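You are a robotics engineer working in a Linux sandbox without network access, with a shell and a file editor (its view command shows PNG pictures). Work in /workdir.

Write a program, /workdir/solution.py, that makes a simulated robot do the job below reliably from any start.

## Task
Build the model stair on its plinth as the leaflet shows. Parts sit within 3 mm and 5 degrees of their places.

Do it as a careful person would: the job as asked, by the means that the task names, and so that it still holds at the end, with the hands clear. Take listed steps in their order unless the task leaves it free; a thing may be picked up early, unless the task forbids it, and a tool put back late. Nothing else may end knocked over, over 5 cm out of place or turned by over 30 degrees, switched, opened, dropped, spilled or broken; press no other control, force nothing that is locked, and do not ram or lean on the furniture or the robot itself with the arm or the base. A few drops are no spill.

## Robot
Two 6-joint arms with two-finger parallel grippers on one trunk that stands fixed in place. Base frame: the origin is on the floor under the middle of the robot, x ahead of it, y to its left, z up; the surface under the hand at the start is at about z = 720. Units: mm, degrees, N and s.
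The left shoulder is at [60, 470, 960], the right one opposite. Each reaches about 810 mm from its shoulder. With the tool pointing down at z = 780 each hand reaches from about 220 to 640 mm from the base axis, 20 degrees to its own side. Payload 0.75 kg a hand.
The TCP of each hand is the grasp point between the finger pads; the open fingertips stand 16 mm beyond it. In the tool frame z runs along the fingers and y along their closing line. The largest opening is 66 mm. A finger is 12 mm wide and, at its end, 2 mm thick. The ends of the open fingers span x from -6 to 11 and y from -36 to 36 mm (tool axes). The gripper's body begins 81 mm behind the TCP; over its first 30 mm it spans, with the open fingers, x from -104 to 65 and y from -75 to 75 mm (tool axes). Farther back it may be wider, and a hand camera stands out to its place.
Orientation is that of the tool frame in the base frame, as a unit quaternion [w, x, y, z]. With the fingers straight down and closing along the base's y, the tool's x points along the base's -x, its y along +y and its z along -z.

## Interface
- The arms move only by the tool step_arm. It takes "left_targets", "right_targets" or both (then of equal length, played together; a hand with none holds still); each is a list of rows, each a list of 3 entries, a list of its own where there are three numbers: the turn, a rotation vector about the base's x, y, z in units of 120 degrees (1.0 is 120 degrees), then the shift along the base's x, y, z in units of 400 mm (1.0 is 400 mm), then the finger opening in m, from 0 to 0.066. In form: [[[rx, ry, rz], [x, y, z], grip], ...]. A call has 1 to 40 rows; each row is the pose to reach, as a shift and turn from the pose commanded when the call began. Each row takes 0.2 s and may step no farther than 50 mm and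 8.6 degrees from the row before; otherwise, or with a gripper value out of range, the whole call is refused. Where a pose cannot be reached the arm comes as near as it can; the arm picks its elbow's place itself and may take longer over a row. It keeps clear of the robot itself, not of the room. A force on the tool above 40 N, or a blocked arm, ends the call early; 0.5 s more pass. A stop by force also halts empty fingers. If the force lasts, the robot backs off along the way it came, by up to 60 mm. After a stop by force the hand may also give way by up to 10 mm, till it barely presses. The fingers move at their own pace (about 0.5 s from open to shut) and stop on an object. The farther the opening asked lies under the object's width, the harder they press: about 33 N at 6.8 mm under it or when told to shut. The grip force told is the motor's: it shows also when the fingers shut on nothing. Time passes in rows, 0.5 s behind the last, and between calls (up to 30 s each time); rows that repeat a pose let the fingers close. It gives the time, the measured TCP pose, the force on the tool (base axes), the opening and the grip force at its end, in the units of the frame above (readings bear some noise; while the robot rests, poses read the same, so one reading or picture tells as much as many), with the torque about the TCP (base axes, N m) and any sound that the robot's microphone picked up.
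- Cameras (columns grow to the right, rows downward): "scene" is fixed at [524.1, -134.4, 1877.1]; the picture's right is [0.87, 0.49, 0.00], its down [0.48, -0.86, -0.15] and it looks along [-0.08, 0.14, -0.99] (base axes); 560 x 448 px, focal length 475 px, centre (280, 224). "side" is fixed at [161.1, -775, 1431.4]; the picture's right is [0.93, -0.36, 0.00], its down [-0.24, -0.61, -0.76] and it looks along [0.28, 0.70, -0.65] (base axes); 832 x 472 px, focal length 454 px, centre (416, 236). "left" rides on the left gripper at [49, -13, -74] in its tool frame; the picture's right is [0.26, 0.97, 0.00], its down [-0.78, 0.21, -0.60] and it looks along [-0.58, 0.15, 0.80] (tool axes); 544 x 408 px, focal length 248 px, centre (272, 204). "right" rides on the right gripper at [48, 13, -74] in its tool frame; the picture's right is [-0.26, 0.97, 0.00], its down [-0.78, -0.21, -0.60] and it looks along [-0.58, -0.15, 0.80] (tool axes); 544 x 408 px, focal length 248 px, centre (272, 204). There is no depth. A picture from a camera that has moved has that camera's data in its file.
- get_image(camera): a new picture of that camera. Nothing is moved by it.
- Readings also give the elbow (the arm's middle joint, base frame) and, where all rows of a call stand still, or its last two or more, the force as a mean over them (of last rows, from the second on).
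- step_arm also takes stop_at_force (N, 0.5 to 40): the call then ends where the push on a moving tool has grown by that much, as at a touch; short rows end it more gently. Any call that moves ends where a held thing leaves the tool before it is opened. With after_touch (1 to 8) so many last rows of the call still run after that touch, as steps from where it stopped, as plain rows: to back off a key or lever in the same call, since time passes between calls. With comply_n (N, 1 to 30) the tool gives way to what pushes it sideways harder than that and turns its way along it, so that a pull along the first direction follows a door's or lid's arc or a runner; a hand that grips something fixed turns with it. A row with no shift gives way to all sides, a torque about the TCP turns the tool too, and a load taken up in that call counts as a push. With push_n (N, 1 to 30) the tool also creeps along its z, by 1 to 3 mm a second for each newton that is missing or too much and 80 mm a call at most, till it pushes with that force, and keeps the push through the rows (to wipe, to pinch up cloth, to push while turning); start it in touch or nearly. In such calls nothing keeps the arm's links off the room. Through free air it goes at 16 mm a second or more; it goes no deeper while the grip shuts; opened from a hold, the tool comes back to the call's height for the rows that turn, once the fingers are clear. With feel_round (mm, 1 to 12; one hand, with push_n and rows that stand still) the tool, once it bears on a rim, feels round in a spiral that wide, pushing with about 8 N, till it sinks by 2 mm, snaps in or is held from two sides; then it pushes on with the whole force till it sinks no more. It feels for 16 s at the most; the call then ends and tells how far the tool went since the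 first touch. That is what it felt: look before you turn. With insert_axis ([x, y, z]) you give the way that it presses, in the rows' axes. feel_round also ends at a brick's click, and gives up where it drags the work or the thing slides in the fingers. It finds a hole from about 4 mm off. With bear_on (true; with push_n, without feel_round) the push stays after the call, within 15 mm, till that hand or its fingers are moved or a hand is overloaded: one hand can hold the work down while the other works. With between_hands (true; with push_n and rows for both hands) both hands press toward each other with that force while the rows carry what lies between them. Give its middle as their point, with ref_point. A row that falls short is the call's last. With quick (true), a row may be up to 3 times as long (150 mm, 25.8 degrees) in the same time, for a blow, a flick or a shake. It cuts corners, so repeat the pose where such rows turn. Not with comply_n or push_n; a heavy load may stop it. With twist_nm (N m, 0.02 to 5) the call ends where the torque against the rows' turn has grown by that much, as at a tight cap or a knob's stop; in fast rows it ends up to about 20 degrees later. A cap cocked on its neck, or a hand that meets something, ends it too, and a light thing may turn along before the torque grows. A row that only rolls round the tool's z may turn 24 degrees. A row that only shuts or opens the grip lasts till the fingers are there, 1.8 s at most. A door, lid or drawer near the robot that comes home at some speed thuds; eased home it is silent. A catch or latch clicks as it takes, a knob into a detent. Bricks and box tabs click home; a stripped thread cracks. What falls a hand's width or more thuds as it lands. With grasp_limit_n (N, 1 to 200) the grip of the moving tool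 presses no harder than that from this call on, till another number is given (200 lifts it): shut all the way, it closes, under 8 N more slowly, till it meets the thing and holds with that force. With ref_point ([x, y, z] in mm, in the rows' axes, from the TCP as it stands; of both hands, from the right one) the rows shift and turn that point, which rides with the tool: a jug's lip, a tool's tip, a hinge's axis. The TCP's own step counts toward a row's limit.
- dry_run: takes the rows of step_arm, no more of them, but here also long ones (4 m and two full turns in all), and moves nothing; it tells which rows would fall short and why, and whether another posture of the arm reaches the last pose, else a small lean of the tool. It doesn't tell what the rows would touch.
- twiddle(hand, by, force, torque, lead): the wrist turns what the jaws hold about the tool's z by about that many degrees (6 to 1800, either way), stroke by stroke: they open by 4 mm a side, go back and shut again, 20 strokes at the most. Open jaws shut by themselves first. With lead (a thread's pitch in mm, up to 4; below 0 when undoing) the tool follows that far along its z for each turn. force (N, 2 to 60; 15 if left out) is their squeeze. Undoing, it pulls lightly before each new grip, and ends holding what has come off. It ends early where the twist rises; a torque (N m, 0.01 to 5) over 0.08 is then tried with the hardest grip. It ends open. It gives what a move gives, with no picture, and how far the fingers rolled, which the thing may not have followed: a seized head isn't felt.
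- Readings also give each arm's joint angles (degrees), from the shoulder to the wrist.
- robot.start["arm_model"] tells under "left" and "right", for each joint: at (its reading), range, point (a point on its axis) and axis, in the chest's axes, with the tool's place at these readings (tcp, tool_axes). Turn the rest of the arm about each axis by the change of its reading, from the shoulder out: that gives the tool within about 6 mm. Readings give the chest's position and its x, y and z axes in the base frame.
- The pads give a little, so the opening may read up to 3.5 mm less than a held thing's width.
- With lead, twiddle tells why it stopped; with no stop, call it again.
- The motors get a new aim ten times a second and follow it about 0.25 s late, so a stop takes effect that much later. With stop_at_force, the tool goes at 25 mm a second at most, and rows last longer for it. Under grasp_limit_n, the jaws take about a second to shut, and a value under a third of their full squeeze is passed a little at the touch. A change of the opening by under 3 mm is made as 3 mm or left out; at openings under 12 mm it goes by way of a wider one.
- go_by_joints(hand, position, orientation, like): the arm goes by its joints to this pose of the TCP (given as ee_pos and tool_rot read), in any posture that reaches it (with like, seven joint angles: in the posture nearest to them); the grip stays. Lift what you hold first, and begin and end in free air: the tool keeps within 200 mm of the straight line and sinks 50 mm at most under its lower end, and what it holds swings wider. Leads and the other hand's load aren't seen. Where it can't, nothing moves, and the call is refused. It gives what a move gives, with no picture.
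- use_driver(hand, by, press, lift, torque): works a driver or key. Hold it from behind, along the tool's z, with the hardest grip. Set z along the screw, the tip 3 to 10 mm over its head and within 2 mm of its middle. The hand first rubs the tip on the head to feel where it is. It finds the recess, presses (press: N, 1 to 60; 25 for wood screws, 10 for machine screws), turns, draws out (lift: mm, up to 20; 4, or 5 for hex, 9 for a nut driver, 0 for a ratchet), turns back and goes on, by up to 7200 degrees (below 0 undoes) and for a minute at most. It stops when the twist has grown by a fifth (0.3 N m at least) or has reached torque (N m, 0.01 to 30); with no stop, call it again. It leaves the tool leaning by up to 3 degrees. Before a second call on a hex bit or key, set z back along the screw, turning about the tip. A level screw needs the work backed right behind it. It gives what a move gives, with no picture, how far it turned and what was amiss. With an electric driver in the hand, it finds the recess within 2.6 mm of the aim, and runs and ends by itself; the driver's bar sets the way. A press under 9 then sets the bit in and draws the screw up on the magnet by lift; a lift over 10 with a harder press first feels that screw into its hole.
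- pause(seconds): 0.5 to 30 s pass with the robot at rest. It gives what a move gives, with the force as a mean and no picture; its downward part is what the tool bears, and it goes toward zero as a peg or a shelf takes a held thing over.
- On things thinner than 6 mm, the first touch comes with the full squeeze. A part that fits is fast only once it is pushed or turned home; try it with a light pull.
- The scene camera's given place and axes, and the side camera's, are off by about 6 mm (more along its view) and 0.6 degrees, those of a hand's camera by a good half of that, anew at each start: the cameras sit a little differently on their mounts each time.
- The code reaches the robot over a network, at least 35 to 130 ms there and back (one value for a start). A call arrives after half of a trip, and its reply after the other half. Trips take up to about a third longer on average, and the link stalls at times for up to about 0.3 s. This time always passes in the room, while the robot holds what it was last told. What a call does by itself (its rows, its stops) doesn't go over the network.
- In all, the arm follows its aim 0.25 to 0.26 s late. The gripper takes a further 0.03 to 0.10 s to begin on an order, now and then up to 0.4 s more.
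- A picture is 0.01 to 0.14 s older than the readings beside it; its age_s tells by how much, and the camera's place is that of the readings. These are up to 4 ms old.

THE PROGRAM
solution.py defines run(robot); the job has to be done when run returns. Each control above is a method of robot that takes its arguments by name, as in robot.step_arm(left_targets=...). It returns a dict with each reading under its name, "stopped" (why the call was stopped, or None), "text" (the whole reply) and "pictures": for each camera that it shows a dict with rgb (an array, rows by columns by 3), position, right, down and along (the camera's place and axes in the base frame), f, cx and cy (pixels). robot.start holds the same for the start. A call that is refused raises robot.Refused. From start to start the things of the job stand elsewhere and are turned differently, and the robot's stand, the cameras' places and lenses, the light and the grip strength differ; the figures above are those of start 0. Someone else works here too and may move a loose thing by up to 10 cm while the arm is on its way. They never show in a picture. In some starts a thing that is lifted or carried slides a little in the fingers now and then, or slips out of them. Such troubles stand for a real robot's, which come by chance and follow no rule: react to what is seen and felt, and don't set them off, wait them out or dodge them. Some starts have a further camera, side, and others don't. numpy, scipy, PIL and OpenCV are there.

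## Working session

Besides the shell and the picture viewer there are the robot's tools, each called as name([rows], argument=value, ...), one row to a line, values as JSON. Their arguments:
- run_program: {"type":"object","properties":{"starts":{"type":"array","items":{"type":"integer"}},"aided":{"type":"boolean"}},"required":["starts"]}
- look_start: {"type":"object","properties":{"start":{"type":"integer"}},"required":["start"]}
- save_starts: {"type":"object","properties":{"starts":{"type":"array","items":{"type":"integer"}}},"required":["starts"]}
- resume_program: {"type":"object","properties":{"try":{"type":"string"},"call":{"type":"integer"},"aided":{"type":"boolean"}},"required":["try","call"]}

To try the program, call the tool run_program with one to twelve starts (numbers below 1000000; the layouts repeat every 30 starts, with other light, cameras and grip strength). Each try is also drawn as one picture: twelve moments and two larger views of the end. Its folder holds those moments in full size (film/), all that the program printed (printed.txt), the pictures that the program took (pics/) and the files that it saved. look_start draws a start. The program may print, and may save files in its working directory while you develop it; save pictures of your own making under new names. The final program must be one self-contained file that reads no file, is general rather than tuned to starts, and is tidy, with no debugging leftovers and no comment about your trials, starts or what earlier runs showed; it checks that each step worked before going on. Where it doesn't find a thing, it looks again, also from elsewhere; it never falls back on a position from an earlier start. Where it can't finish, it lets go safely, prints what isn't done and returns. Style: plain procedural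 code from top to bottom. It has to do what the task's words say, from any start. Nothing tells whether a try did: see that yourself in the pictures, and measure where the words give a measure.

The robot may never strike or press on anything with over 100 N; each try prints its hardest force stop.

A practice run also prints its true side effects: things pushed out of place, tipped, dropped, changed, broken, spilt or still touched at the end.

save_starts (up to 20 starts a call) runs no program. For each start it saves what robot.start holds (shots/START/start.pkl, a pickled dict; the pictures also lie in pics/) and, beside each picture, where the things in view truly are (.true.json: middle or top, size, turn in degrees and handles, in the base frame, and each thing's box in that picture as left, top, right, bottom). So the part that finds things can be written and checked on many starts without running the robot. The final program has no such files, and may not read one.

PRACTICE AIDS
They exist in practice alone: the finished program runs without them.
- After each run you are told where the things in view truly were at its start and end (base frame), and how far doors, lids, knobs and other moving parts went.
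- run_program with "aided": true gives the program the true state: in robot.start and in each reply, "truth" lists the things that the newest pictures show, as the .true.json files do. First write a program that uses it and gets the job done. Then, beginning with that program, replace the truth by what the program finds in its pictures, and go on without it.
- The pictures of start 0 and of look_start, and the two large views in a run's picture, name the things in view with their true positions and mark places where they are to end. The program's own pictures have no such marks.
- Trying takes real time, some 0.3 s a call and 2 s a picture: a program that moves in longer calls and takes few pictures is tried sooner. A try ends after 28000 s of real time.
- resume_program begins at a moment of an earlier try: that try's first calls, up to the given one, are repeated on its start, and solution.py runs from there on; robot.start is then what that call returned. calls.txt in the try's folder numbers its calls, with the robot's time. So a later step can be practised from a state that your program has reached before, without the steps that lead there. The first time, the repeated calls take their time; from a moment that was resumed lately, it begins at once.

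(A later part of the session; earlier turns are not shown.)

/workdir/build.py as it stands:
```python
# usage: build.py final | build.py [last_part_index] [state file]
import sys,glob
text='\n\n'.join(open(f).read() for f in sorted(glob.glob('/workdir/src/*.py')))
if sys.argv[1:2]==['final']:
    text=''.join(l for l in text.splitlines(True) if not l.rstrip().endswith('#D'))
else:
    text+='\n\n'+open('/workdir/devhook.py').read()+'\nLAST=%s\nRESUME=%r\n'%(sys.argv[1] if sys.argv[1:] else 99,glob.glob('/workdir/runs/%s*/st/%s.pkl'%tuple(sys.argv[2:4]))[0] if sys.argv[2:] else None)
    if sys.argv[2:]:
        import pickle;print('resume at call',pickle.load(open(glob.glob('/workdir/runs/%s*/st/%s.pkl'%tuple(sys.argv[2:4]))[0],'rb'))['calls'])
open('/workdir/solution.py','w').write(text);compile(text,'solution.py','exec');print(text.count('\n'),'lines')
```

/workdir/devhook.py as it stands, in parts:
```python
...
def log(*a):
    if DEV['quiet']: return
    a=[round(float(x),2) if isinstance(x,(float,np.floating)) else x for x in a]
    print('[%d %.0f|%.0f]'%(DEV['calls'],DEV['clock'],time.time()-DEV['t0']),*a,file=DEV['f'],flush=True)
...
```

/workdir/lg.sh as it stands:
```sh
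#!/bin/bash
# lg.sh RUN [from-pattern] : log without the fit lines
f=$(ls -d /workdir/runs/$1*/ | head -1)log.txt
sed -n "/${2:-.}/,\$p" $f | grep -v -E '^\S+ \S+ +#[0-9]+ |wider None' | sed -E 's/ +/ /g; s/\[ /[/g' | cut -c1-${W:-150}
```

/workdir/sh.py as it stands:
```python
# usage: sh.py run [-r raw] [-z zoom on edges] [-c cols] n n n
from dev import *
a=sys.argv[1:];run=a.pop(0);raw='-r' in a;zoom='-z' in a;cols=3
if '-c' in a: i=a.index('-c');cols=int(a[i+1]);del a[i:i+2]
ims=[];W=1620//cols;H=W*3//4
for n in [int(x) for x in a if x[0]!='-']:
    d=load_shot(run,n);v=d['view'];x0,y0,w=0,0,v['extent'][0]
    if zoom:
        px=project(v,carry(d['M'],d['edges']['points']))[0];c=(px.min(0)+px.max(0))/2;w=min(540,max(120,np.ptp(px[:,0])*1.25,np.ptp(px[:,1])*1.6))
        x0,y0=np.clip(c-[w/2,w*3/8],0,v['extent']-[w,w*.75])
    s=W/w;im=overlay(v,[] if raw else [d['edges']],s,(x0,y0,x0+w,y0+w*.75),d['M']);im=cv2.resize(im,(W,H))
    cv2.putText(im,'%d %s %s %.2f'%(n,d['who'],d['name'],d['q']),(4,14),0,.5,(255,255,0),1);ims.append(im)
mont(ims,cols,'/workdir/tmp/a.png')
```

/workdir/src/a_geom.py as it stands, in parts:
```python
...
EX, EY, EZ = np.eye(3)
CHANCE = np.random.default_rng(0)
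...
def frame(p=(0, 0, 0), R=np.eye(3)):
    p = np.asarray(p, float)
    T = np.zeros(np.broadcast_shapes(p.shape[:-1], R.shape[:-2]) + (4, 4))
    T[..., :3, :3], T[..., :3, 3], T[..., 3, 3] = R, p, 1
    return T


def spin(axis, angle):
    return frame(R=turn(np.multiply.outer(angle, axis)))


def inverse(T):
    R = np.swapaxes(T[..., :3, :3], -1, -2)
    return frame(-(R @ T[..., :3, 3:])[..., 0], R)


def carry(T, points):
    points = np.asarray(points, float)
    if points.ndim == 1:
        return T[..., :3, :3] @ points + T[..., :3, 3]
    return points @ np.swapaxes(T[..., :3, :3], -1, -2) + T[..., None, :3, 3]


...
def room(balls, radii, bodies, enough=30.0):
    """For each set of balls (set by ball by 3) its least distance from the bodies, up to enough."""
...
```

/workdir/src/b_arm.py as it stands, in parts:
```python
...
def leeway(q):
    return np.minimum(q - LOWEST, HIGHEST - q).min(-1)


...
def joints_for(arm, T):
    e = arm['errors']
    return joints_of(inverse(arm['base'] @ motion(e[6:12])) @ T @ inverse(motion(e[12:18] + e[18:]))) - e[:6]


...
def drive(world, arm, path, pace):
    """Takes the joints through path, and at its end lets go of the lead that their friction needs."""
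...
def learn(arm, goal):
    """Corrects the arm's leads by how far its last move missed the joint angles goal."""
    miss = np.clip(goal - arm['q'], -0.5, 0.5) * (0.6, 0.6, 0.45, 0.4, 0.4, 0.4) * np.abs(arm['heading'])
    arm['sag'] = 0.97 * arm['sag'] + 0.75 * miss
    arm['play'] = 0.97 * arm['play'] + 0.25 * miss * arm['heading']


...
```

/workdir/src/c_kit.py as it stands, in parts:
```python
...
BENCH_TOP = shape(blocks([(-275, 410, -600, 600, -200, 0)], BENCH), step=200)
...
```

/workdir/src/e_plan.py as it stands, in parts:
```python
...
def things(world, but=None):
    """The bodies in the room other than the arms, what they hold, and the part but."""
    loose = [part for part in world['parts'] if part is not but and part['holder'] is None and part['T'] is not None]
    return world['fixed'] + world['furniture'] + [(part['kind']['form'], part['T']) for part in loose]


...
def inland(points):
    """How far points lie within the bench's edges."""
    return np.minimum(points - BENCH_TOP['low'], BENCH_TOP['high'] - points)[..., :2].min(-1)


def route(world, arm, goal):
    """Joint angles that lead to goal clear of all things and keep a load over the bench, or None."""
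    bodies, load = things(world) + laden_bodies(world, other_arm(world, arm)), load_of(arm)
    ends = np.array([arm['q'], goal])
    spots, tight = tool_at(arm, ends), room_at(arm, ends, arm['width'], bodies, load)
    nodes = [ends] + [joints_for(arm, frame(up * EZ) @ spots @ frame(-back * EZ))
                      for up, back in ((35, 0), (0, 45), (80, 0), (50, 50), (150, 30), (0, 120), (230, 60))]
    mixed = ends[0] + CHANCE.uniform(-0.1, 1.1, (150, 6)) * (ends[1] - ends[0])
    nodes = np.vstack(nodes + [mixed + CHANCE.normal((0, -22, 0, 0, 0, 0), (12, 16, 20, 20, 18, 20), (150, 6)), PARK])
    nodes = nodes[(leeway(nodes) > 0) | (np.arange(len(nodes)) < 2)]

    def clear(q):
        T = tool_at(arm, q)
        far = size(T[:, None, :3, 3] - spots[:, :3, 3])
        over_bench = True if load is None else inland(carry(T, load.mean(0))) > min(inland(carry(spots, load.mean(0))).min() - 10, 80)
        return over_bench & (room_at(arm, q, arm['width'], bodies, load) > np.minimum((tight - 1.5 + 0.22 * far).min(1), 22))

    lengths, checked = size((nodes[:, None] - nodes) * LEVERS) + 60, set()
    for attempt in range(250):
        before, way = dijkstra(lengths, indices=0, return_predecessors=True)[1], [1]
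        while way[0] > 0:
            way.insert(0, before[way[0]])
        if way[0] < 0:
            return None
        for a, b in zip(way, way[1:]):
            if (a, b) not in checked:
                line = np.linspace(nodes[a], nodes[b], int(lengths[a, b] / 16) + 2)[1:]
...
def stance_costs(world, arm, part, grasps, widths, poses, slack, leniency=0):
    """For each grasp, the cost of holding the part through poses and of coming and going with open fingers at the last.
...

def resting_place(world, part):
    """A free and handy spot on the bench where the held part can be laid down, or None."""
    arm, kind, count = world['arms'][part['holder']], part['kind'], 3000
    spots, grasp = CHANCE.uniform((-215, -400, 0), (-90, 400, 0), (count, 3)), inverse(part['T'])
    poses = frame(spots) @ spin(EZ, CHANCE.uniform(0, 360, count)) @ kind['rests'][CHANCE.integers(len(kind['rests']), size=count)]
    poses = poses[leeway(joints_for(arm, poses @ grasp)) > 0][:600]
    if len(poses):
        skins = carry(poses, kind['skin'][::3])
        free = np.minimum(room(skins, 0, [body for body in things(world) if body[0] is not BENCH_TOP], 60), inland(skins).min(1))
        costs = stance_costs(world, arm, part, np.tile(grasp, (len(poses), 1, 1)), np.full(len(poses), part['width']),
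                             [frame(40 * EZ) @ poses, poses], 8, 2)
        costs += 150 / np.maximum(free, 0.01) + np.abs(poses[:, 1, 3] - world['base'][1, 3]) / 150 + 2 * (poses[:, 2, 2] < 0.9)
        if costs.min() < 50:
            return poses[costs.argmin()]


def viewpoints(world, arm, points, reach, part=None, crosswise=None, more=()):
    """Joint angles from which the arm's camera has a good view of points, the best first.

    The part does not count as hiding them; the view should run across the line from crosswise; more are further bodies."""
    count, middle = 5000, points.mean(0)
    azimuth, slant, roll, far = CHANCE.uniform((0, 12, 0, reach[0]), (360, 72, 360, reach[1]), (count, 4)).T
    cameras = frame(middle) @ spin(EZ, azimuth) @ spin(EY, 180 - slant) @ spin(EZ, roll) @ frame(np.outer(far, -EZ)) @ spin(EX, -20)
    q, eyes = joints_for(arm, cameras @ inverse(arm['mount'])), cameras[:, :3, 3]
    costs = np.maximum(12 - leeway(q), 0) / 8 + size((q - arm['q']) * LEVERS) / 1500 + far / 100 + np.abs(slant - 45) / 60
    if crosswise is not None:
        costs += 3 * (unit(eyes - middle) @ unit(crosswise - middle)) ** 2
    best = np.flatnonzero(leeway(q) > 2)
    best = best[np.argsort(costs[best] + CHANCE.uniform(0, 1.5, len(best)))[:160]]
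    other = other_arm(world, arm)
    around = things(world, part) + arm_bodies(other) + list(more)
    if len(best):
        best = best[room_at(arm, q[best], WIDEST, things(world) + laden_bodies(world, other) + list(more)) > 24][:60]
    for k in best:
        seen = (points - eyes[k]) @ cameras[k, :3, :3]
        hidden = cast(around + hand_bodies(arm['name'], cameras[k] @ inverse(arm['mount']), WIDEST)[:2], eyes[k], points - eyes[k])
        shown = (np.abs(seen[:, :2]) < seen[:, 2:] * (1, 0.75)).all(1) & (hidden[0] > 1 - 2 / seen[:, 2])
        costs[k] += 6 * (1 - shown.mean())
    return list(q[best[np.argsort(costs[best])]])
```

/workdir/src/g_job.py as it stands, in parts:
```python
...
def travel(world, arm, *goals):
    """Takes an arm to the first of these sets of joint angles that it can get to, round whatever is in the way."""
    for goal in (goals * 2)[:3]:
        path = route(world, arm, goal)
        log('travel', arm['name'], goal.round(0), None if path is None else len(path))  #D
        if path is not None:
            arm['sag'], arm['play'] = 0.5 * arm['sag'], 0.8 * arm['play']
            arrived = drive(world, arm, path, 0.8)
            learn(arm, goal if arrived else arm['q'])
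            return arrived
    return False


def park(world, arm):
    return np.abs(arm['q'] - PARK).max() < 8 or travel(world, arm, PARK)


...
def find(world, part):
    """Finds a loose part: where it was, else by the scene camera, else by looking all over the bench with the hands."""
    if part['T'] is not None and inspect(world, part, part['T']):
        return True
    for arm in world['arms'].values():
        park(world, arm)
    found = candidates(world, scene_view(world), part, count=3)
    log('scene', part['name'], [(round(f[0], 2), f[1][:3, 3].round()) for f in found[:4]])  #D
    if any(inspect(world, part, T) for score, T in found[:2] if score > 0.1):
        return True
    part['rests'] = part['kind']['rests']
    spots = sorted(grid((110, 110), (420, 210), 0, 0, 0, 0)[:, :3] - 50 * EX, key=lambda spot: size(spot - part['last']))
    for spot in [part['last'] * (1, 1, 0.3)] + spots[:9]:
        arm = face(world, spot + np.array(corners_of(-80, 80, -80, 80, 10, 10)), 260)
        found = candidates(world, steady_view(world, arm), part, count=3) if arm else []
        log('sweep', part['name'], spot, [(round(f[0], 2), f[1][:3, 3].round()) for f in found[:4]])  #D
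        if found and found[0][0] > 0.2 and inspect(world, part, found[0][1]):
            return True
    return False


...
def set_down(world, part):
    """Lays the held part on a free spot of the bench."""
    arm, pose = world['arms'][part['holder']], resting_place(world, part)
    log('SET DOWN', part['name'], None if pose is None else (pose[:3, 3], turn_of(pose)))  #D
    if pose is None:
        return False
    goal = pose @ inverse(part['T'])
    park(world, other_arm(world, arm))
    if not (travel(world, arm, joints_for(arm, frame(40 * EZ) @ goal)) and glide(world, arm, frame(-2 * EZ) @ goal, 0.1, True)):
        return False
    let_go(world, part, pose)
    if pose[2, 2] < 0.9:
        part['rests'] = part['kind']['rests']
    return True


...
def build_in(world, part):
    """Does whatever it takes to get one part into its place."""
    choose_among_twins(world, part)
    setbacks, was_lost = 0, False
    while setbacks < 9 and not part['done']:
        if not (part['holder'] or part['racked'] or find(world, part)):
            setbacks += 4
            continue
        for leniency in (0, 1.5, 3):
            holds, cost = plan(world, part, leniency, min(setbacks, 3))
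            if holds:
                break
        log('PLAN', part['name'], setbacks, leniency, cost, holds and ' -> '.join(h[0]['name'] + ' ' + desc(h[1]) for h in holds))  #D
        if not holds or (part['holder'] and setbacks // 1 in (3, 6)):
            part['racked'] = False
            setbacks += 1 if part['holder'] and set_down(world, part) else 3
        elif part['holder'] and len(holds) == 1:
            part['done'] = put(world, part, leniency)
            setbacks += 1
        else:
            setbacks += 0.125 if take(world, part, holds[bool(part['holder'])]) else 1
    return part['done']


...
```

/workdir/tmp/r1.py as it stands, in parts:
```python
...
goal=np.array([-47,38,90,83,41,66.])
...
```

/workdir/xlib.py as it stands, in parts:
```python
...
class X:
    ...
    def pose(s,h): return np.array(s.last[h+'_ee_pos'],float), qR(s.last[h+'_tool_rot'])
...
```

```bash
cd /workdir; python3 sh.py 025_start3 -z 107 111 113 117
```

```text
(no output)
```

View /workdir/tmp/a.png

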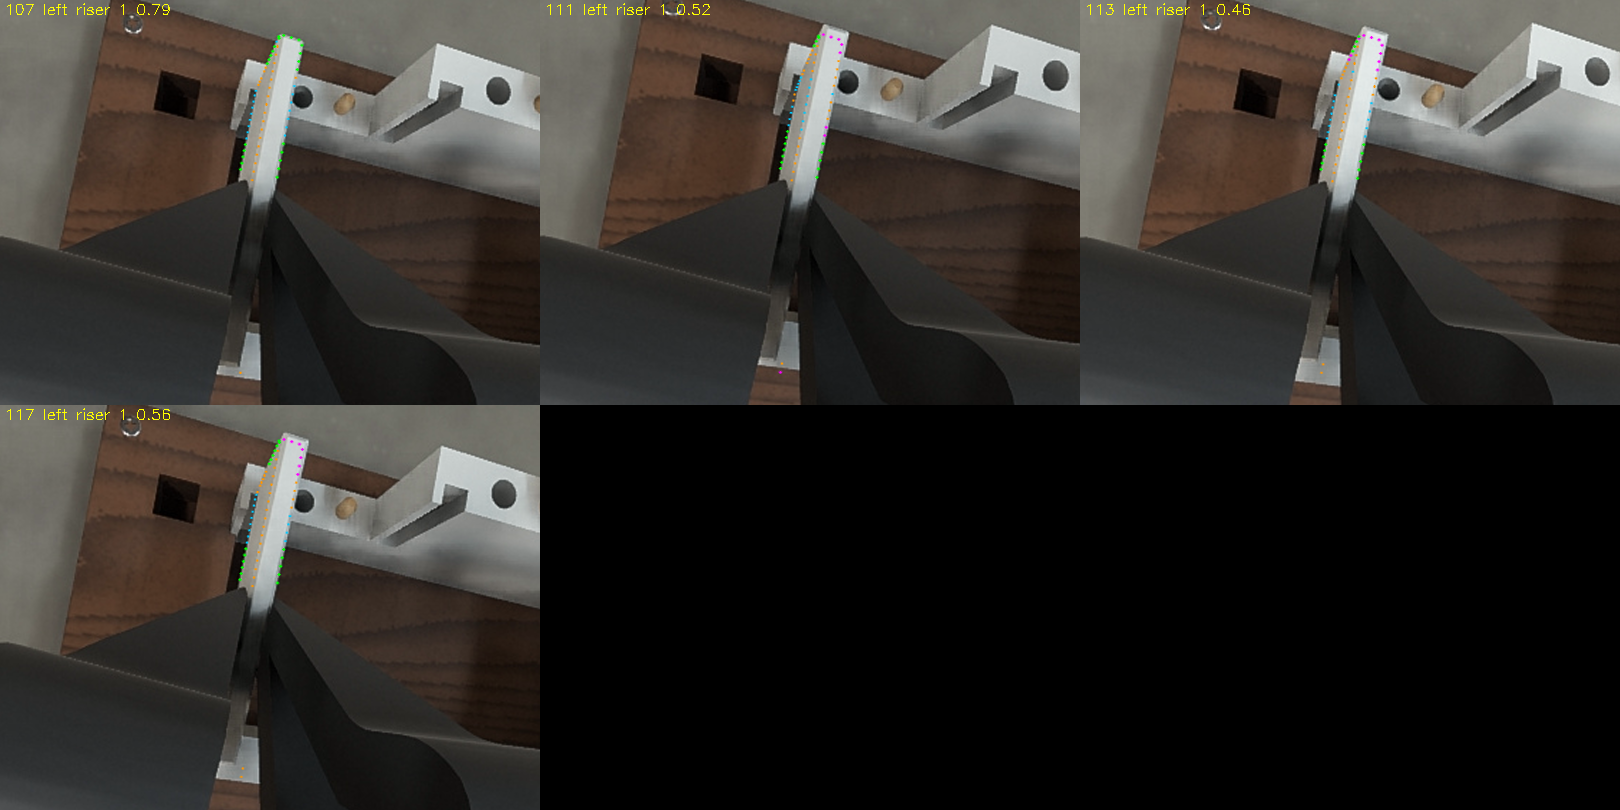

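```bash
cd /workdir; python3 - <<'E'
import re
p='src/e_plan.py';s=open(p).read()
s=s.replace('''def route(world, arm, goal):
    """Joint angles that lead to goal clear of all things and keep a load over the bench, or None."""''','''def route(world, arm, goal, berth):
    """Joint angles that lead to goal and keep a load over the bench, or None; berth (up to 1) is how widely they avoid things."""''')
s=s.replace('''np.minimum((tight - 1.5 + 0.22 * far).min(1), 22))''','''np.minimum((tight - 1.5 + 0.22 * berth * far).min(1), 8 + 14 * berth))''')
s=s.replace('''(150, 30), (0, 120), (230, 60))]''','''(150, 0), (150, 30), (0, 120), (230, 60))]''')
s=s.replace('for attempt in range(250):','for attempt in range(120):')
old=s[s.index('def resting_place'):s.index('def viewpoints')]
new='''def resting_place(world, part):
    """A free and handy spot on the bench where the held part can be laid down, if need be just as it is held; or None."""
    arm, kind, count = world['arms'][part['holder']], part['kind'], 4000
    spots, grasp = CHANCE.uniform((-215, -400, 0), (-90, 400, 0), (count, 3)), inverse(part['T'])
    hanging = spin(EY, 180) @ part['T']
    lowest = min(carry(hanging, kind['skin'])[:, 2].min(), -19)
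    stances = [rest @ again for rest in kind['rests'] for again in kind['turns']] + [frame(-lowest * EZ) @ hanging]
    picks = CHANCE.integers(len(stances), size=count)
    poses = frame(spots) @ spin(EZ, CHANCE.uniform(0, 360, count)) @ np.array(stances)[picks]
    keep = np.flatnonzero(leeway(joints_for(arm, poses @ grasp)) > 0)[:800]
    if len(keep):
        poses, picks = poses[keep], picks[keep]
        skins = carry(poses, kind['skin'][::3])
        free = np.minimum(room(skins, 0, [body for body in things(world) if body[0] is not BENCH_TOP], 60), inland(skins).min(1))
        costs = stance_costs(world, arm, part, np.tile(grasp, (len(poses), 1, 1)), np.full(len(poses), part['width']),
                             [frame(40 * EZ) @ poses, poses], 8, 2)
        costs += 150 / np.maximum(free, 0.01) + np.abs(poses[:, 1, 3] - world['base'][1, 3]) / 150
        costs += 2 * (poses[:, 2, 2] < 0.9) + 15 * (picks == len(stances) - 1)
        if costs.min() < 60:
            return poses[costs.argmin()]


'''
s=s.replace(old,new)
open(p,'w').write(s)
p='src/g_job.py';s=open(p).read()
old=s[s.index('    for goal in (goals * 2)[:3]:'):s.index('def park')]
new='''    for berth, goal in [(1, goal) for goal in goals[:3]] + [(berth, goal) for goal in goals[:1] for berth in (0.4, 0.15, 0)]:
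        path = route(world, arm, goal, berth)
        log('travel', arm['name'], goal.round(0), berth, None if path is None else len(path))  #D
        if path is not None:
            arm['sag'], arm['play'] = 0.5 * arm['sag'], 0.8 * arm['play']
            arrived = drive(world, arm, path, 0.2 + 0.6 * berth)
            learn(arm, goal if arrived else arm['q'])
            return arrived
    return False


'''
s=s.replace(old,new)
s=s.replace("setbacks, was_lost = 0, False","setbacks = 0").replace("setbacks // 1 in (3, 6)","int(setbacks) in (3, 6)")
s=s.replace("""    if pose[2, 2] < 0.9:
        part['rests'] = part['kind']['rests']
""","""    part['rests'] = part['kind']['rests']
""")
open(p,'w').write(s)
E
cat tmp/r1.py; cat dev.py
```

```text
import sys;sys.path.insert(0,'/workdir')
from dev import *
import os
run='025_start0'
n=max(int(f[:-4]) for f in os.listdir(glob.glob('runs/%s*/dbg'%run)[0]))
d=load_shot(run,n);w=world_at(run,d,'spindle_1')
arm=w['arms']['left'];part=arm['held'];print(part['name'],pose_of(w,part)[:3,3],arm['q'])
goal=np.array([-47,38,90,83,41,66.])
bodies,load=things(w)+laden_bodies(w,other_arm(w,arm)),load_of(arm)
ends=np.array([arm['q'],goal]);print(room_at(arm,ends,arm['width'],bodies,load))
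for i,b in enumerate(bodies):
    r=room_at(arm,ends,arm['width'],[b],load)
    if r.min()<29: print(i,r,b[1][:3,3])
for up in (10,20,35,50,80,150):
    q=joints_for(arm,frame(up*EZ)@tool_at(arm,ends));print(up,leeway(q),room_at(arm,q,arm['width'],bodies,load))
print(route(w,arm,goal))
import sys,pickle,glob,time
sys.path.insert(0,'/workdir')
from mont import mont
RESUME=None;LAST=99
for _f in sorted(glob.glob('/workdir/src/*.py'))+['/workdir/devhook.py']: exec(compile(open(_f).read(),_f,'exec'),globals())
DEV['save']=False
def load_shot(run,n):
    d=pickle.load(open(glob.glob('/workdir/runs/%s*/dbg/%d.pkl'%(run,n))[0],'rb'))
    v=view_of(dict(rgb=cv2.imdecode(d['png'],1),f=d['f'],cx=d['centre'][0]+.5,cy=d['centre'][1]+.5),d['T'])
    d['view']=v;d['edges']={k:(x.astype(float) if x.dtype==np.float32 else x) for k,x in d['edges'].items()};d['edges']['view']=v
    return d
def world_at(run,d,tag=None):
    """world as at a shot (arms at their believed tool poses)"""
    world=dict(parts=parts_list(),fixed=[(f,np.eye(4)) for f in [PLINTH]+RACKS])
    load_state(world,sorted(glob.glob('/workdir/runs/%s*/st/%s.pkl'%(run,tag or '*')))[0])
    P=d['poses']
    for n,a in world['arms'].items():
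        a['width']=P[n][1];a['q']=joints_for(a,P[n][0]);a['held']=None
    for p in world['parts']:
        p['T']=None
        if p['name'] in P:
            T,p['done'],p['holder']=P[p['name']]
            p['T']=T if not p['holder'] else inverse(P[p['holder']][0])@T
            if p['holder']: world['arms'][p['holder']]['held']=p
    return world
```

```bash
cd /workdir; sed -i 's/^print(route.*/for b in (1,.4,.15,0): t=time.time();r=route(w,arm,goal,b);print(b,None if r is None else len(r),time.time()-t)\nfor _ in range(3): t=time.time();print(resting_place(w,part),time.time()-t)/' tmp/r1.py; python3 tmp/r1.py | tail -22; python3 build.py
```

```text
spindle 1 [-109.09 -231.89   56.23] [-68.11  61.15  50.92  63.44  27.58 100.46]
[12.52 11.2 ]
4 [12.52 30.  ] [0. 0. 0.]
10 [30.  27.9] [42.  0. 12.]
11 [30.   28.55] [ 0.  81.9 29. ]
15 [30.  19.9] [ 0.  68.1 48. ]
16 [30.   22.94] [ 0.  24.1 78. ]
19 [30.  11.2] [ 42. 109.  22.]
10 [ 5.92 29.16] [22.52 12.47]
20 [ 6.95 30.28] [30.   14.14]
35 [ 8.4  31.55] [30.  18.2]
50 [ 9.74 31.93] [30.   18.33]
80 [12.07 32.99] [30.   20.94]
150 [15.23 37.03] [30. 30.]
1 3 0.639324426651001
0.4 2 0.41373300552368164
0.15 3 0.22758865356445312
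0 2 0.14870643615722656
1809 lines
Traceback (most recent call last):
  File "/workdir/tmp/r1.py", line 17, in <module>
    for _ in range(3): t=time.time();print(resting_place(w,part),time.time()-t)
                                           ~~~~~~~~~~~~~^^^^^^^^
  File "/workdir/src/e_plan.py", line 259, in resting_place
    costs = stance_costs(world, arm, part, np.tile(grasp, (len(poses), 1, 1)), np.full(len(poses), part['width']),
                                                                                                   ~~~~^^^^^^^^^
KeyError: 'width'
```

```bash
cd /workdir; sed -i "s/^goal=/part['width']=12;goal=/" tmp/r1.py; python3 tmp/r1.py | tail -13
```

```text
0 2 0.15128040313720703
[[  -0.75   -0.53   -0.4  -124.4 ]
 [   0.04   -0.64    0.77    6.29]
 [  -0.66    0.56    0.5    11.2 ]
 [   0.      0.      0.      1.  ]] 0.16930580139160156
[[  0.17   0.98   0.12 -95.99]
 [  0.02   0.12  -0.99 421.76]
 [ -0.98   0.17   0.     5.76]
 [  0.     0.     0.     1.  ]] 0.17832279205322266
[[ -0.17  -0.98  -0.05 -96.97]
 [ -0.01  -0.05   1.   113.9 ]
 [ -0.98   0.17   0.     5.76]
 [  0.     0.     0.     1.  ]] 0.1784811019897461
```

run_program(starts=[1,2,6,8])

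```text
start 1: the program ran to its end; ended at 872 s after 415 calls; force stops 0; side effects: none; picture: runs/030_start1/film.png
truly, at the start (base frame, mm): plain string middle [515.0, -260.0, 790.0], turned -90.0 degrees; bored string middle [575.0, -260.0, 790.0], turned -90.0 degrees; riser middle [515.0, 372.0, 739.0], turned -90.0 degrees; tread middle [352.0, 443.0, 732.0], turned -90.0 degrees; spindle middle [405.0, -185.0, 786.0], turned -90.0 degrees; riser middle [515.0, 334.0, 739.0], turned -90.0 degrees; tread middle [347.0, 353.0, 732.0], turned -83.0 degrees; spindle middle [405.0, -225.0, 786.0], turned -90.0 degrees; riser middle [515.0, 296.0, 739.0], turned -90.0 degrees; tread middle [356.0, 273.0, 732.0], turned -88.0 degrees; spindle middle [405.0, -265.0, 786.0], turned -90.0 degrees; riser middle [515.0, 258.0, 739.0], turned -90.0 degrees; tread middle [352.0, 191.0, 732.0], turned -90.0 degrees; spindle middle [405.0, -305.0, 786.0], turned -90.0 degrees; handrail middle [408.0, 10.0, 728.0], turned -93.0 degrees; short newel post middle [357.0, -380.0, 804.0], turned -90.0 degrees
truly, at the end (base frame, mm): plain string middle [469.0, 49.0, 797.0], turned -90.0 degrees; bored string middle [557.0, 49.0, 797.0], turned -90.0 degrees; riser middle [515.0, 372.0, 739.0], turned -90.0 degrees; tread middle [352.0, 443.0, 732.0], turned -90.0 degrees; spindle middle [405.0, -185.0, 786.0], turned -90.0 degrees; riser middle [512.0, 45.0, 811.0], turned 88.0 degrees; tread middle [347.0, 353.0, 732.0], turned -83.0 degrees; spindle middle [405.0, -225.0, 786.0], turned -90.0 degrees; riser middle [515.0, 87.0, 779.0], turned -90.0 degrees; tread middle [356.0, 273.0, 732.0], turned -88.0 degrees; spindle middle [405.0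, -265.0, 786.0], turned -90.0 degrees; riser middle [515.0, 131.0, 749.0], turned -90.0 degrees; tread middle [352.0, 191.0, 732.0], turned -90.0 degrees; spindle middle [405.0, -305.0, 786.0], turned -90.0 degrees; handrail middle [408.0, 10.0, 728.0], turned -93.0 degrees; short newel post middle [357.0, -380.0, 804.0], turned -90.0 degrees
Not done: riser 3, riser 4, tread 1, tread 2, tread 3, tread 4, short post, tall post, spindle 1, spindle 2, spindle 3, spindle 4, handrail, lower cap, upper cap

start 2: the program ran to its end; ended at 883 s after 409 calls; force stops 0; side effects: none; picture: runs/030_start2/film.png
truly, at the start (base frame, mm): plain string middle [465.0, -360.0, 790.0], turned -90.0 degrees; bored string middle [525.0, -360.0, 790.0], turned -90.0 degrees; riser middle [465.0, 272.0, 739.0], turned -90.0 degrees; tread middle [316.0, 328.0, 732.0], turned -90.0 degrees; spindle middle [355.0, -285.0, 786.0], turned -90.0 degrees; riser middle [465.0, 234.0, 739.0], turned -90.0 degrees; tread middle [311.0, 250.0, 732.0], turned -92.0 degrees; spindle middle [355.0, -325.0, 786.0], turned -90.0 degrees; riser middle [465.0, 196.0, 739.0], turned -90.0 degrees; tread middle [302.0, 174.0, 732.0], turned -90.0 degrees; spindle middle [355.0, -365.0, 786.0], turned -90.0 degrees; riser middle [465.0, 158.0, 739.0], turned -90.0 degrees; tread middle [302.0, 96.0, 732.0], turned -85.0 degrees; spindle middle [355.0, -405.0, 786.0], turned -90.0 degrees; handrail middle [353.0, -115.0, 728.0], turned -95.0 degrees; short newel post middle [307.0, -480.0, 804.0], turned -90.0 degrees
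truly, at the end (base frame, mm): plain string middle [421.0, -51.0, 797.0], turned -90.0 degrees; bored string middle [511.0, -51.0, 797.0], turned -90.0 degrees; riser middle [454.0, -99.0, 782.0], turned 87.0 degrees; tread middle [316.0, 328.0, 732.0], turned -90.0 degrees; spindle middle [355.0, -285.0, 786.0], turned -90.0 degrees; riser middle [465.0, -57.0, 801.0], turned -90.0 degrees; tread middle [311.0, 250.0, 732.0], turned -92.0 degrees; spindle middle [355.0, -325.0, 786.0], turned -90.0 degrees; riser middle [465.0, -13.0, 779.0], turned -90.0 degrees; tread middle [302.0, 174.0, 732.0], turned -90.0 degrees; spindle middle [355.0, -365.0, 786.0], turned -90.0 degrees; riser middle [465.0, 31.0, 749.0], turned -90.0 degrees; tread middle [302.0, 96.0, 732.0], turned -85.0 degrees; spindle middle [355.0, -405.0, 786.0], turned -90.0 degrees; handrail middle [353.0, -115.0, 728.0], turned -95.0 degrees; short newel post middle [307.0, -480.0, 804.0], turned -90.0 degrees
Not done: riser 4, tread 1, tread 2, tread 3, tread 4, short post, tall post, spindle 1, spindle 2, spindle 3, spindle 4, handrail, lower cap, upper cap

start 6: the program ran to its end; ended at 1382 s after 683 calls; force stops 0; side effects: none; picture: runs/030_start6/film.png
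truly, at the start (base frame, mm): plain string middle [465.0, -210.0, 790.0], turned -90.0 degrees; bored string middle [525.0, -210.0, 790.0], turned -90.0 degrees; riser middle [465.0, 422.0, 739.0], turned -90.0 degrees; tread middle [301.0, 487.0, 732.0], turned -82.0 degrees; spindle middle [355.0, -135.0, 786.0], turned -90.0 degrees; riser middle [465.0, 384.0, 739.0], turned -90.0 degrees; tread middle [306.0, 395.0, 732.0], turned -93.0 degrees; spindle middle [355.0, -175.0, 786.0], turned -90.0 degrees; riser middle [465.0, 346.0, 739.0], turned -90.0 degrees; tread middle [299.0, 317.0, 732.0], turned -92.0 degrees; spindle middle [355.0, -215.0, 786.0], turned -90.0 degrees; riser middle [465.0, 308.0, 739.0], turned -90.0 degrees; tread middle [301.0, 240.0, 732.0], turned -87.0 degrees; spindle middle [355.0, -255.0, 786.0], turned -90.0 degrees; handrail middle [344.0, 36.0, 728.0], turned -92.0 degrees; short newel post middle [307.0, -330.0, 804.0], turned -90.0 degrees
truly, at the end (base frame, mm): plain string middle [423.0, 99.0, 796.0], turned -90.0 degrees; bored string middle [507.0, 99.0, 797.0], turned -90.0 degrees; riser middle [464.0, 49.0, 839.0], turned -90.0 degrees; tread middle [465.0, 123.0, 798.0], turned -90.0 degrees; spindle middle [355.0, -135.0, 786.0], turned -90.0 degrees; riser middle [464.0, 93.0, 809.0], turned -90.0 degrees; tread middle [465.0, 167.0, 768.0], turned -90.0 degrees; spindle middle [355.0, -175.0, 786.0], turned -90.0 degrees; riser middle [465.0, 136.0, 779.0], turned -90.0 degrees; tread middle [447.0, 144.0, 806.0], turned -71.0 degrees; spindle middle [355.0, -215.0, 786.0], turned -90.0 degrees; riser middle [465.0, 181.0, 749.0], turned -90.0 degrees; tread middle [301.0, 240.0, 732.0], turned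 -87.0 degrees; spindle middle [355.0, -255.0, 786.0], turned -90.0 degrees; handrail middle [344.0, 36.0, 728.0], turned -92.0 degrees; short newel post middle [307.0, -330.0, 804.0], turned -90.0 degrees
Not done: tread 3, tread 4, short post, tall post, spindle 1, spindle 2, spindle 3, spindle 4, handrail, lower cap, upper cap

start 8: the program ran to its end; ended at 1600 s after 832 calls; force stops 0; side effects: none; picture: runs/030_start8/film.png
truly, at the start (base frame, mm): plain string middle [565.0, -310.0, 790.0], turned -90.0 degrees; bored string middle [625.0, -310.0, 790.0], turned -90.0 degrees; riser middle [565.0, 322.0, 739.0], turned -90.0 degrees; tread middle [392.0, 393.0, 732.0], turned -84.0 degrees; spindle middle [455.0, -235.0, 786.0], turned -90.0 degrees; riser middle [565.0, 284.0, 739.0], turned -90.0 degrees; tread middle [406.0, 296.0, 732.0], turned -91.0 degrees; spindle middle [455.0, -275.0, 786.0], turned -90.0 degrees; riser middle [565.0, 246.0, 739.0], turned -90.0 degrees; tread middle [413.0, 216.0, 732.0], turned -84.0 degrees; spindle middle [455.0, -315.0, 786.0], turned -90.0 degrees; riser middle [565.0, 208.0, 739.0], turned -90.0 degrees; tread middle [402.0, 140.0, 732.0], turned -90.0 degrees; spindle middle [455.0, -355.0, 786.0], turned -90.0 degrees; handrail middle [460.0, -43.0, 728.0], turned -92.0 degrees; short newel post middle [407.0, -430.0, 804.0], turned -90.0 degrees
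truly, at the end (base frame, mm): plain string middle [523.0, -1.0, 796.0], turned -90.0 degrees; bored string middle [607.0, -1.0, 796.0], turned -90.0 degrees; riser middle [565.0, -51.0, 839.0], turned 90.0 degrees; tread middle [565.0, -64.0, 858.0], turned -91.0 degrees; spindle middle [607.0, 68.0, 814.0], turned 51.0 degrees; riser middle [565.0, -7.0, 809.0], turned -90.0 degrees; tread middle [565.0, 24.0, 798.0], turned -90.0 degrees; spindle middle [607.0, 24.0, 844.0], turned -14.0 degrees; riser middle [565.0, 37.0, 779.0], turned -90.0 degrees; tread middle [565.0, -20.0, 828.0], turned -90.0 degrees; spindle middle [607.0, -21.0, 874.0], turned -11.0 degrees; riser middle [565.0, 81.0, 749.0], turned -90.0 degrees; tread middle [565.0, 68.0, 768.0], turned -90.0 degrees; spindle middle [607.0, -65.0, 904.0], turned -129.0 degrees; handrail middle [607.0, 1.0, 923.0], turned -90.0 degrees; short newel post middle [607.0, 108.0, 804.0], turned 90.0 degrees
The stair is built.
```

```bash
cd /workdir; for s in 1 2 6 8; do tail -1 runs/030_start$s/log.txt; done; W=170 ./lg.sh 030_start1 "STATE plain" | grep -v -E "travel|posts|seen|closed" | head -130
```

```text
[415 872|538] FINISHED ['riser 3', 'riser 4', 'tread 1', 'tread 2', 'tread 3', 'tread 4', 'short post', 'tall post', 'spindle 1', 'spindle 2', 'spindle 3', 'spindle 4', 'handrail', 'lower cap', 'upper cap']
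[409 883|552] FINISHED ['riser 4', 'tread 1', 'tread 2', 'tread 3', 'tread 4', 'short post', 'tall post', 'spindle 1', 'spindle 2', 'spindle 3', 'spindle 4', 'handrail', 'lower cap', 'upper cap']
[683 1382|825] FINISHED ['tread 3', 'tread 4', 'short post', 'tall post', 'spindle 1', 'spindle 2', 'spindle 3', 'spindle 4', 'handrail', 'lower cap', 'upper cap']
[832 1600|865] FINISHED []
[24 77|40] STATE plain string call 24
[24 77|42] PLAN plain string 0 0 2.16 right at [0. -56. 109.] dir [0. 0.3 -0.9] cl [1. 0. 0.]
[36 98|50] wider plain string 0.69 0.69 [0.58 -0.45 0.09 -0.34 -0.53 -0.3 ]
[36 98|50] in hand 0.69 [-0.2 0.05 -0.62 -0.58 -0.29 0.1 ] 13.5
[36 98|51] PLAN plain string 0.12 0 0.21 right at [-0. -55. 109.] dir [-0. 0.3 -0.9] cl [1. 0. -0.]
[40 116|63] at 0.83 [-1.65 12.15 42.06 0.34 0.04 -0.54]
[43 119|66] at 0.86 [-1.62 1.68 22.12 -0.08 -0.06 0.27]
[47 123|69] lower 12.08 -> 10.34 off [-0.01 1.17 10.16 0.12 -0.01 -0.31] aside [0. 0.]
[48 125|70] lower 10.34 -> 8.01 off [1.91 0.04 7.8 0.14 -0.14 -0.23] aside [0. 0.]
[49 127|71] lower 8.01 -> 8.22 off [1.82 0.23 7.78 0.29 -0.16 -0.16] aside [0.02 0.01]
[52 129|73] lower 8.22 -> 9.53 off [0.69 1.05 8.61 0.6 -0.08 0.11] aside [0.19 -0.23]
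[53 131|74] lower 9.53 -> 7.69 off [1.08 -0.18 7.66 0.02 -0.01 -0.1 ] aside [-0.04 -0.26]
[54 133|75] lower 7.69 -> 7.95 off [1.44 0.14 7.67 0.19 -0.22 0.09] aside [-0.04 -0.26]
[55 135|76] lower 7.95 -> 8.44 off [0.95 -0.03 8.05 0.25 -0.13 0.01] aside [-0.06 0.02]
[58 136|78] lower 8.44 -> 9.24 off [-0.13 0.83 8.23 0.66 -0.04 0.07] aside [-0.14 -0.06]
[59 139|79] lower 9.24 -> 8.31 off [1.5 -0.43 8.09 -0.14 -0.19 0.11] aside [0.02 0.37]
[60 141|80] lower 8.31 -> 10.32 off [-3.92 3.22 10.08 -0.16 0.2 -0.06] aside [0.06 0.46]
[63 143|82] lower 10.32 -> 10.75 off [-3.71 3.82 10.42 0.21 0.06 -0.3 ] aside [-0.47 0.15]
[64 145|83] lower 10.75 -> 11.21 off [-2.08 3.67 10.64 0.37 0.17 -0.03] aside [0.35 0.26]
[65 147|84] lower 11.21 -> 11.12 off [-1.22 3.97 10.54 0.37 0.14 0.14] aside [-0.04 0.57]
[68 149|87] lower 11.12 -> 10.62 off [-1.24 1. 10.44 0.12 0.02 0.02] aside [0.88 0.55]
[69 151|88] lower 10.62 -> 13.09 off [-0.39 -0.17 12.75 -0.22 0.08 -0.01] aside [-0.44 0.5 ]
[70 153|92] lower 13.09 -> 11.08 off [0.34 1.89 11.06 0.02 0.01 -0.03] aside [0.23 1.89]
[73 155|94] lower 11.08 -> 9.26 off [-0.07 0.57 8.39 0.57 0.02 0.17] aside [0.36 -0.43]
[74 157|95] lower 9.26 -> 8.26 off [0.97 -0.06 8.04 0.14 -0.1 0.17] aside [-0.58 -0.27]
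[75 159|95] lower 8.26 -> 8.01 off [1.57 -0.05 7.92 0.06 -0.16 0.09] aside [0.67 0.05]
[78 161|98] lower 8.01 -> 13.95 off [-1.73 2.54 13.24 0.46 -0.12 0.18] aside [-0.46 -0.16]
[79 163|98] lower 13.95 -> 8.9 off [0.37 -0.36 8.47 -0.28 0.02 -0.09] aside [0.15 0.17]
[80 165|99] lower 8.9 -> 3.91 off [-0.62 -0.62 3.82 -0.05 -0.13 0.13] aside [0.39 -1.55]
[83 167|102] lower 3.91 -> 0.81 off [-0.39 -0.18 0.5 0.2 -0.33 -0.25] aside [0.39 -1.55]
[88 173|104] PUT plain string 0.88 [-0.08 -0.33 0.38 0.1 -0.15 -0.05]
[88 173|104] STATE bored string call 88
[88 173|105] PLAN bored string 0 0 7.47 right at [0. -55. 109.] dir [0. 0.6 -0.8] cl [1. 0. 0.] -> left at [0. -16. 79.] dir [0. -0.8 -0.6] cl [-1. 0. -0.]
[102 201|116] wider bored string 0.68 0.69 [0.32 0.97 -0.84 0.29 -0.58 0.03]
[102 201|117] in hand 0.68 [-0.19 0.05 -0.15 -0.36 0.18 -0.29] 13.5
[102 201|117] PLAN bored string 0.12 0 6.56 right at [-0. -55. 109.] dir [-0. 0.6 -0.8] cl [1. 0. -0.] -> left at [0. -16. 79.] dir [0. -0.8 -0.6] cl [-1. 0. -0.]
[117 232|136] wider bored string 0.53 0.53 [-0.1 -1.34 1.27 -0.12 -0.05 -0.21]
[117 232|136] in hand 0.53 [1.89 -0.01 0.74 -0.19 0.15 0.14] 13.5
[117 232|137] PLAN bored string 0.25 0 0.26 left at [-0. -14. 78.] dir [0. -0.8 -0.6] cl [-1. -0. -0.]
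[123 252|151] at 0.8 [0.14 13.09 38.27 0.24 -0.27 0.12]
[126 256|154] at 0.84 [0.78 3.63 21.43 0.21 -0.05 0.2 ]
[130 260|158] lower 13.43 -> 10.18 off [0.48 4.02 7.7 1.62 -0.1 -0.01] aside [0. 0.]
[131 263|159] lower 10.18 -> 9.16 off [0.06 0.08 9.01 -0.1 -0.03 -0.08] aside [0. 0.]
[132 264|160] lower 9.16 -> 8.39 off [0.16 -1.06 8.11 -0.18 -0.1 -0.04] aside [-0.04 -0.21]
[135 266|163] lower 8.39 -> 10.01 off [0.32 3.52 7.17 1.85 0.07 0.18] aside [-0.1 -0.03]
[136 269|164] lower 10.01 -> 7.56 off [-0.14 -0.37 7.53 -0.02 -0.05 -0.05] aside [-0.37 -0.06]
[139 271|166] lower 7.56 -> 9.79 off [0.39 3.52 6.95 1.85 0.11 0.17] aside [-0.37 -0.06]
[140 274|168] lower 9.79 -> 7.65 off [-0.31 0.72 7.43 0.15 0.17 0.14] aside [-0.37 -0.06]
[141 276|169] lower 7.65 -> 6.95 off [-0.11 0.13 6.72 0.15 0.17 0.14] aside [-0.03 -0.04]
[142 277|170] lower 6.95 -> 5.48 off [-0.74 0.28 5.14 -0.22 0.13 0.25] aside [-0.03 -0.04]
[143 279|171] lower 5.48 -> 5.1 off [-0.14 0.48 5.08 0.01 0.06 0.1 ] aside [0. 0.11]
[146 281|173] lower 5.1 -> 9.64 off [0.38 5.88 5.12 2.95 0.16 0.08] aside [-0.27 -0.04]
[147 284|175] lower 9.64 -> 5.39 off [-0.6 0.83 5.25 0.09 0. -0.09] aside [0.04 -0.03]
[148 286|176] lower 5.39 -> 5.39 off [-0.7 1.23 5.36 0.02 0.07 -0.13] aside [-0.17 0.2 ]
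[151 288|178] lower 5.39 -> 9.38 off [0.55 5.68 4.94 2.89 0.8 0.04] aside [0.17 -0.89]
[152 291|180] lower 9.38 -> 6.09 off [-0.5 -0.37 5.76 -0.21 0.13 0.14] aside [-0.21 -0.11]
[153 293|181] lower 6.09 -> 5.43 off [-0.27 -0.03 5.41 -0.02 0.24 -0.01] aside [-0.07 -0.08]
[156 295|183] lower 5.43 -> 9.23 off [0.43 5.04 5.27 2.58 0.21 0.06] aside [-0.22 -1.11]
[157 298|185] lower 9.23 -> 10.67 off [-0.43 1.2 9.73 0.61 -0.06 -0.22] aside [0.8 0.39]
[158 300|186] lower 10.67 -> 8.92 off [-0.2 -0.26 8.83 0.06 -0.28 -0.08] aside [-0.22 0.3 ]
[161 302|188] lower 8.92 -> 9.71 off [0.36 2.55 7.58 1.39 -0.5 0.02] aside [-1. 0.18]
[162 304|190] lower 9.71 -> 8.68 off [-0.3 0.29 8.64 -0.03 -0.38 0.14] aside [-0.84 0.54]
[163 306|191] lower 8.68 -> 7.72 off [-0.66 -0.21 7.7 -0.02 -0.27 -0.31] aside [-0.89 -0.02]
[166 308|193] lower 7.72 -> 9.63 off [0.02 5.65 6.64 1.95 -0.48 0.24] aside [-1.29 -0.16]
[167 310|195] lower 9.63 -> 8.18 off [-0.29 1.04 7.94 0.16 0. -0.05] aside [-0.7 -0.16]
[168 312|196] lower 8.18 -> 6.28 off [-0.28 0.23 6.27 0.01 -0. -0.05] aside [-0.41 0.48]
[171 314|198] lower 6.28 -> 9.33 off [0.48 4.83 5.55 2.46 0.17 0.04] aside [0.57 0.22]
[172 317|199] lower 9.33 -> 7.54 off [-0.65 0.46 7.41 -0.08 -0.04 -0.07] aside [0.02 0.53]
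[173 319|201] lower 7.54 -> 8.21 off [-0.98 3.05 7.46 0.49 0.47 0.07] aside [-0.54 -0.14]
[175 322|204] PLAN bored string 1.25 0 12.86 left at [0. -14. 79.] dir [-0. -0.9 -0.3] cl [-1. 0. -0.] -> right at [0. -25. 15.] dir [0. -0.2 1. ] cl [1. 0. 0.] -> left a
[192 362|227] wider bored string 0.6 0.64 [0.62 3.6 0.35 -1.54 0.26 0.07]
[192 362|227] in hand 0.6 [-0.9 0.35 0.36 0.19 0.41 0.19] 13.1
[192 362|228] PLAN bored string 1.38 0 6.54 right at [-0. -26. 14.] dir [0. -0.2 1. ] cl [1. -0. -0.] -> left at [0. -16. 79.] dir [0. -0.8 -0.6] cl [-1. 0. -0.]
[208 399|248] wider bored string 0.61 0.61 [-0.15 -1.09 -0.12 -0.12 -0.2 0.5 ]
[208 399|249] in hand 0.61 [-1.22 0.01 -0.19 -0.49 -0.11 -0.12] 13.5
[208 399|250] PLAN bored string 1.5 0 0.26 left at [0. -17. 80.] dir [0. -0.8 -0.6] cl [-1. -0. -0.]
[214 427|267] at 0.8 [0.84 13.11 39.25 -0.12 -0.24 0.24]
[217 430|270] at 0.78 [2.16 4.23 21.7 0.03 -0.27 0.19]
[221 434|273] lower 13.66 -> 8.74 off [-0.02 0.47 8.04 0.45 0.11 -0.09] aside [0. 0.]
[224 437|276] lower 8.74 -> 4.23 off [0.17 0.08 3.96 0.18 -0.15 0.03] aside [0. 0.]
[227 439|279] lower 4.23 -> 0.25 off [0.38 -0.21 0.2 0.03 0.34 0.06] aside [0. 0.]
[232 445|282] PUT bored string 0.89 [0.17 -0.03 0.2 0.05 -0.11 0.08]
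[232 445|282] STATE riser 1 call 232
[232 445|284] PLAN riser 1 0 0 0.02 left at [0. 0. 7.] dir [0.2 0. -1. ] cl [-0. 1. 0.]
[243 472|295] in hand 0.8 [0.02 -0.05 -0.21 -0.34 -0.83 -0.27] 4.8
[243 472|297] PLAN riser 1 0.12 0 0.02 left at [0. 0. 7.] dir [0.2 -0. -1. ] cl [0. 1. -0.]
[247 486|306] at 0.7 [-0.29 2.96 51.07 -0.38 -0.36 -0.05]
[250 488|308] at 0.73 [0.8 0.13 42.89 -0.05 -0.07 0.13]
[254 492|312] lower 32.44 -> 24.39 off [0.7 -0.64 24.33 -0.06 0.09 -0.11] aside [0. 0.]
[257 495|315] lower 24.39 -> 16.69 off [-0.55 -0.34 16.58 -0.09 0.17 -0.11] aside [0. 0.]
[260 497|318] lower 16.69 -> 10.2 off [-0.36 0.24 10.12 -0.19 0.11 0.04] aside [0. 0.]
[263 500|320] lower 10.2 -> 2.12 off [-0.51 0.28 2.1 0.16 0.03 0.03] aside [0. 0.]
[266 502|322] lower 2.12 -> -0.44 off [0.7 -0.06 -0.57 -0.14 -0.18 0.12] aside [0. 0.]
[271 508|325] PUT riser 1 1.04 [0.34 0.09 -0.51 -0.05 0.07 0.09]
[271 508|325] STATE riser 2 call 271
[271 508|327] PLAN riser 2 0 0 0.02 left at [0. 0. 7.] dir [0.2 0. -1. ] cl [-0. 1. 0.]
[286 537|338] in hand 0.79 [-0.51 -0.02 0.34 -0.4 -0.64 -0.36] 4.8
[286 537|340] PLAN riser 2 0.12 0 0.02 left at [-0. 0. 7.] dir [0.2 -0. -1. ] cl [0. 1. -0.]
[291 553|350] at 0.81 [-1.39 3.44 50.91 -0.07 -0.33 -0.26]
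[294 556|353] at 0.81 [1.43 0.29 39.91 -0.07 0.08 0.17]
[298 560|356] lower 33.12 -> 25.53 off [-0.68 0.02 25.34 -0.04 0.27 0.09] aside [0. 0.]
[301 562|358] lower 25.53 -> 18.77 off [1.14 0.14 18.72 -0.1 0.08 0.08] aside [0. 0.]
[304 565|361] lower 18.77 -> 14.31 off [0.41 -0.01 14.15 -0.07 -0.23 0.16] aside [0. 0.]
[307 568|363] lower 14.31 -> 5.84 off [-0.04 -0.02 5.74 -0.01 -0.14 0.11] aside [0. 0.]
[310 570|366] lower 5.84 -> 0.89 off [0.91 0.14 0.79 -0.19 -0.13 0.16] aside [0. 0.]
[315 576|370] PUT riser 2 1.01 [0.14 -0.18 -0.28 -0.66 0.05 -0. ]
[315 576|370] STATE riser 3 call 315
[315 576|371] PLAN riser 3 0 0 0.29 left at [-0. -0. 7.] dir [-0.3 -0. -0.9] cl [-0. 1. -0.]
[327 601|382] in hand 0.82 [0.02 -0.01 -1.05 0.18 0.31 -0.17] 4.9
[327 601|383] PLAN riser 3 0.12 0 0.3 left at [-1. 0. 6.] dir [-0.3 0. -0.9] cl [0. 1. 0.]
[329 610|389] at 0.78 [-1.3 5.56 49.78 0.17 -0.19 0.21]
[331 613|390] at 0.84 [-1.19 -0.75 44.87 -0.37 -0.12 -0.04]
[334 617|393] lower 31.62 -> 27.24 off [0.19 0.72 27.15 -0.07 0.12 0.11] aside [0. 0.]
[336 619|395] lower 27.24 -> 21.5 off [1.66 0.96 21.46 0.05 -0.05 0.06] aside [0. 0.]
[338 621|397] lower 21.5 -> 16.08 off [-0.8 1.25 15.91 0.4 0.25 0.19] aside [0. 0.]
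[340 624|399] lower 16.08 -> 11.47 off [1.13 1.15 11.36 0.08 0.16 0.31] aside [0. 0.]
[342 626|401] lower 11.47 -> 3.63 off [-3.04 1.58 3.41 0.4 0.32 -0.05] aside [0. 0.]
[344 628|403] lower 3.63 -> 0.25 off [0.43 1.3 0.11 0.1 -0.2 0.16] aside [0. 0.]
[348 634|406] wider riser 3 0.58 0.58 [0.66 1.1 0.19 2.28 0.49 3.1 ]
[348 634|406] PUT riser 3 0.58 [0.09 1.31 0.32 2.26 0.46 3.1 ]
[351 640|409] wider riser 3 0.1 0.17 [0.69 2.47 0.23 1.4 -0.1 0.03]
[351 640|409] wider riser 3 0.5 0.5 [-1.23 3.73 0.63 1.89 4.32 19.87]
[351 640|409] PUT riser 3 0.5 [-1.8 2.19 0.58 1.42 5.8 19.4 ]
[353 647|413] wider riser 3 0.16 0.19 [0.03 -0.16 -0.1 -0.09 0.32 -1.21]
[353 647|413] wider riser 3 0.16 0.33 [0.23 -6.75 0.54 -2.98 -0.73 1.63]
[353 647|413] PUT riser 3 0.16 [0. 0. 0. 0. 0. 0.]
[356 658|418] scene riser 3 [(np.float64(0.37), array([-14., 8., 70.])), (np.float64(0.35), array([-13., 8., 69.])), (np.float64(0.26), array([13., -2., 90.])), (np.float
[358 663|424] inspect riser 3 [0.12 0.09 0.07 0.05 0.05 0.04] [14.98 8.12 -52.42] [-17.48 -66.92 125.77]
[360 669|429] inspect riser 3 [0.17 0.11 0.09 0.06 0.06 0.06] [0.01 -0.06 -91.1 ] [-47.01 -47.12 37.15]
[362 677|434] sweep riser 3 [0. -6.1 26.7] [(np.float64(0.28), array([-74., -108., 36.])), (np.float64(0.28), array([-70., -109., 36.])), (np.float64(0.27), array([-72., 
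```

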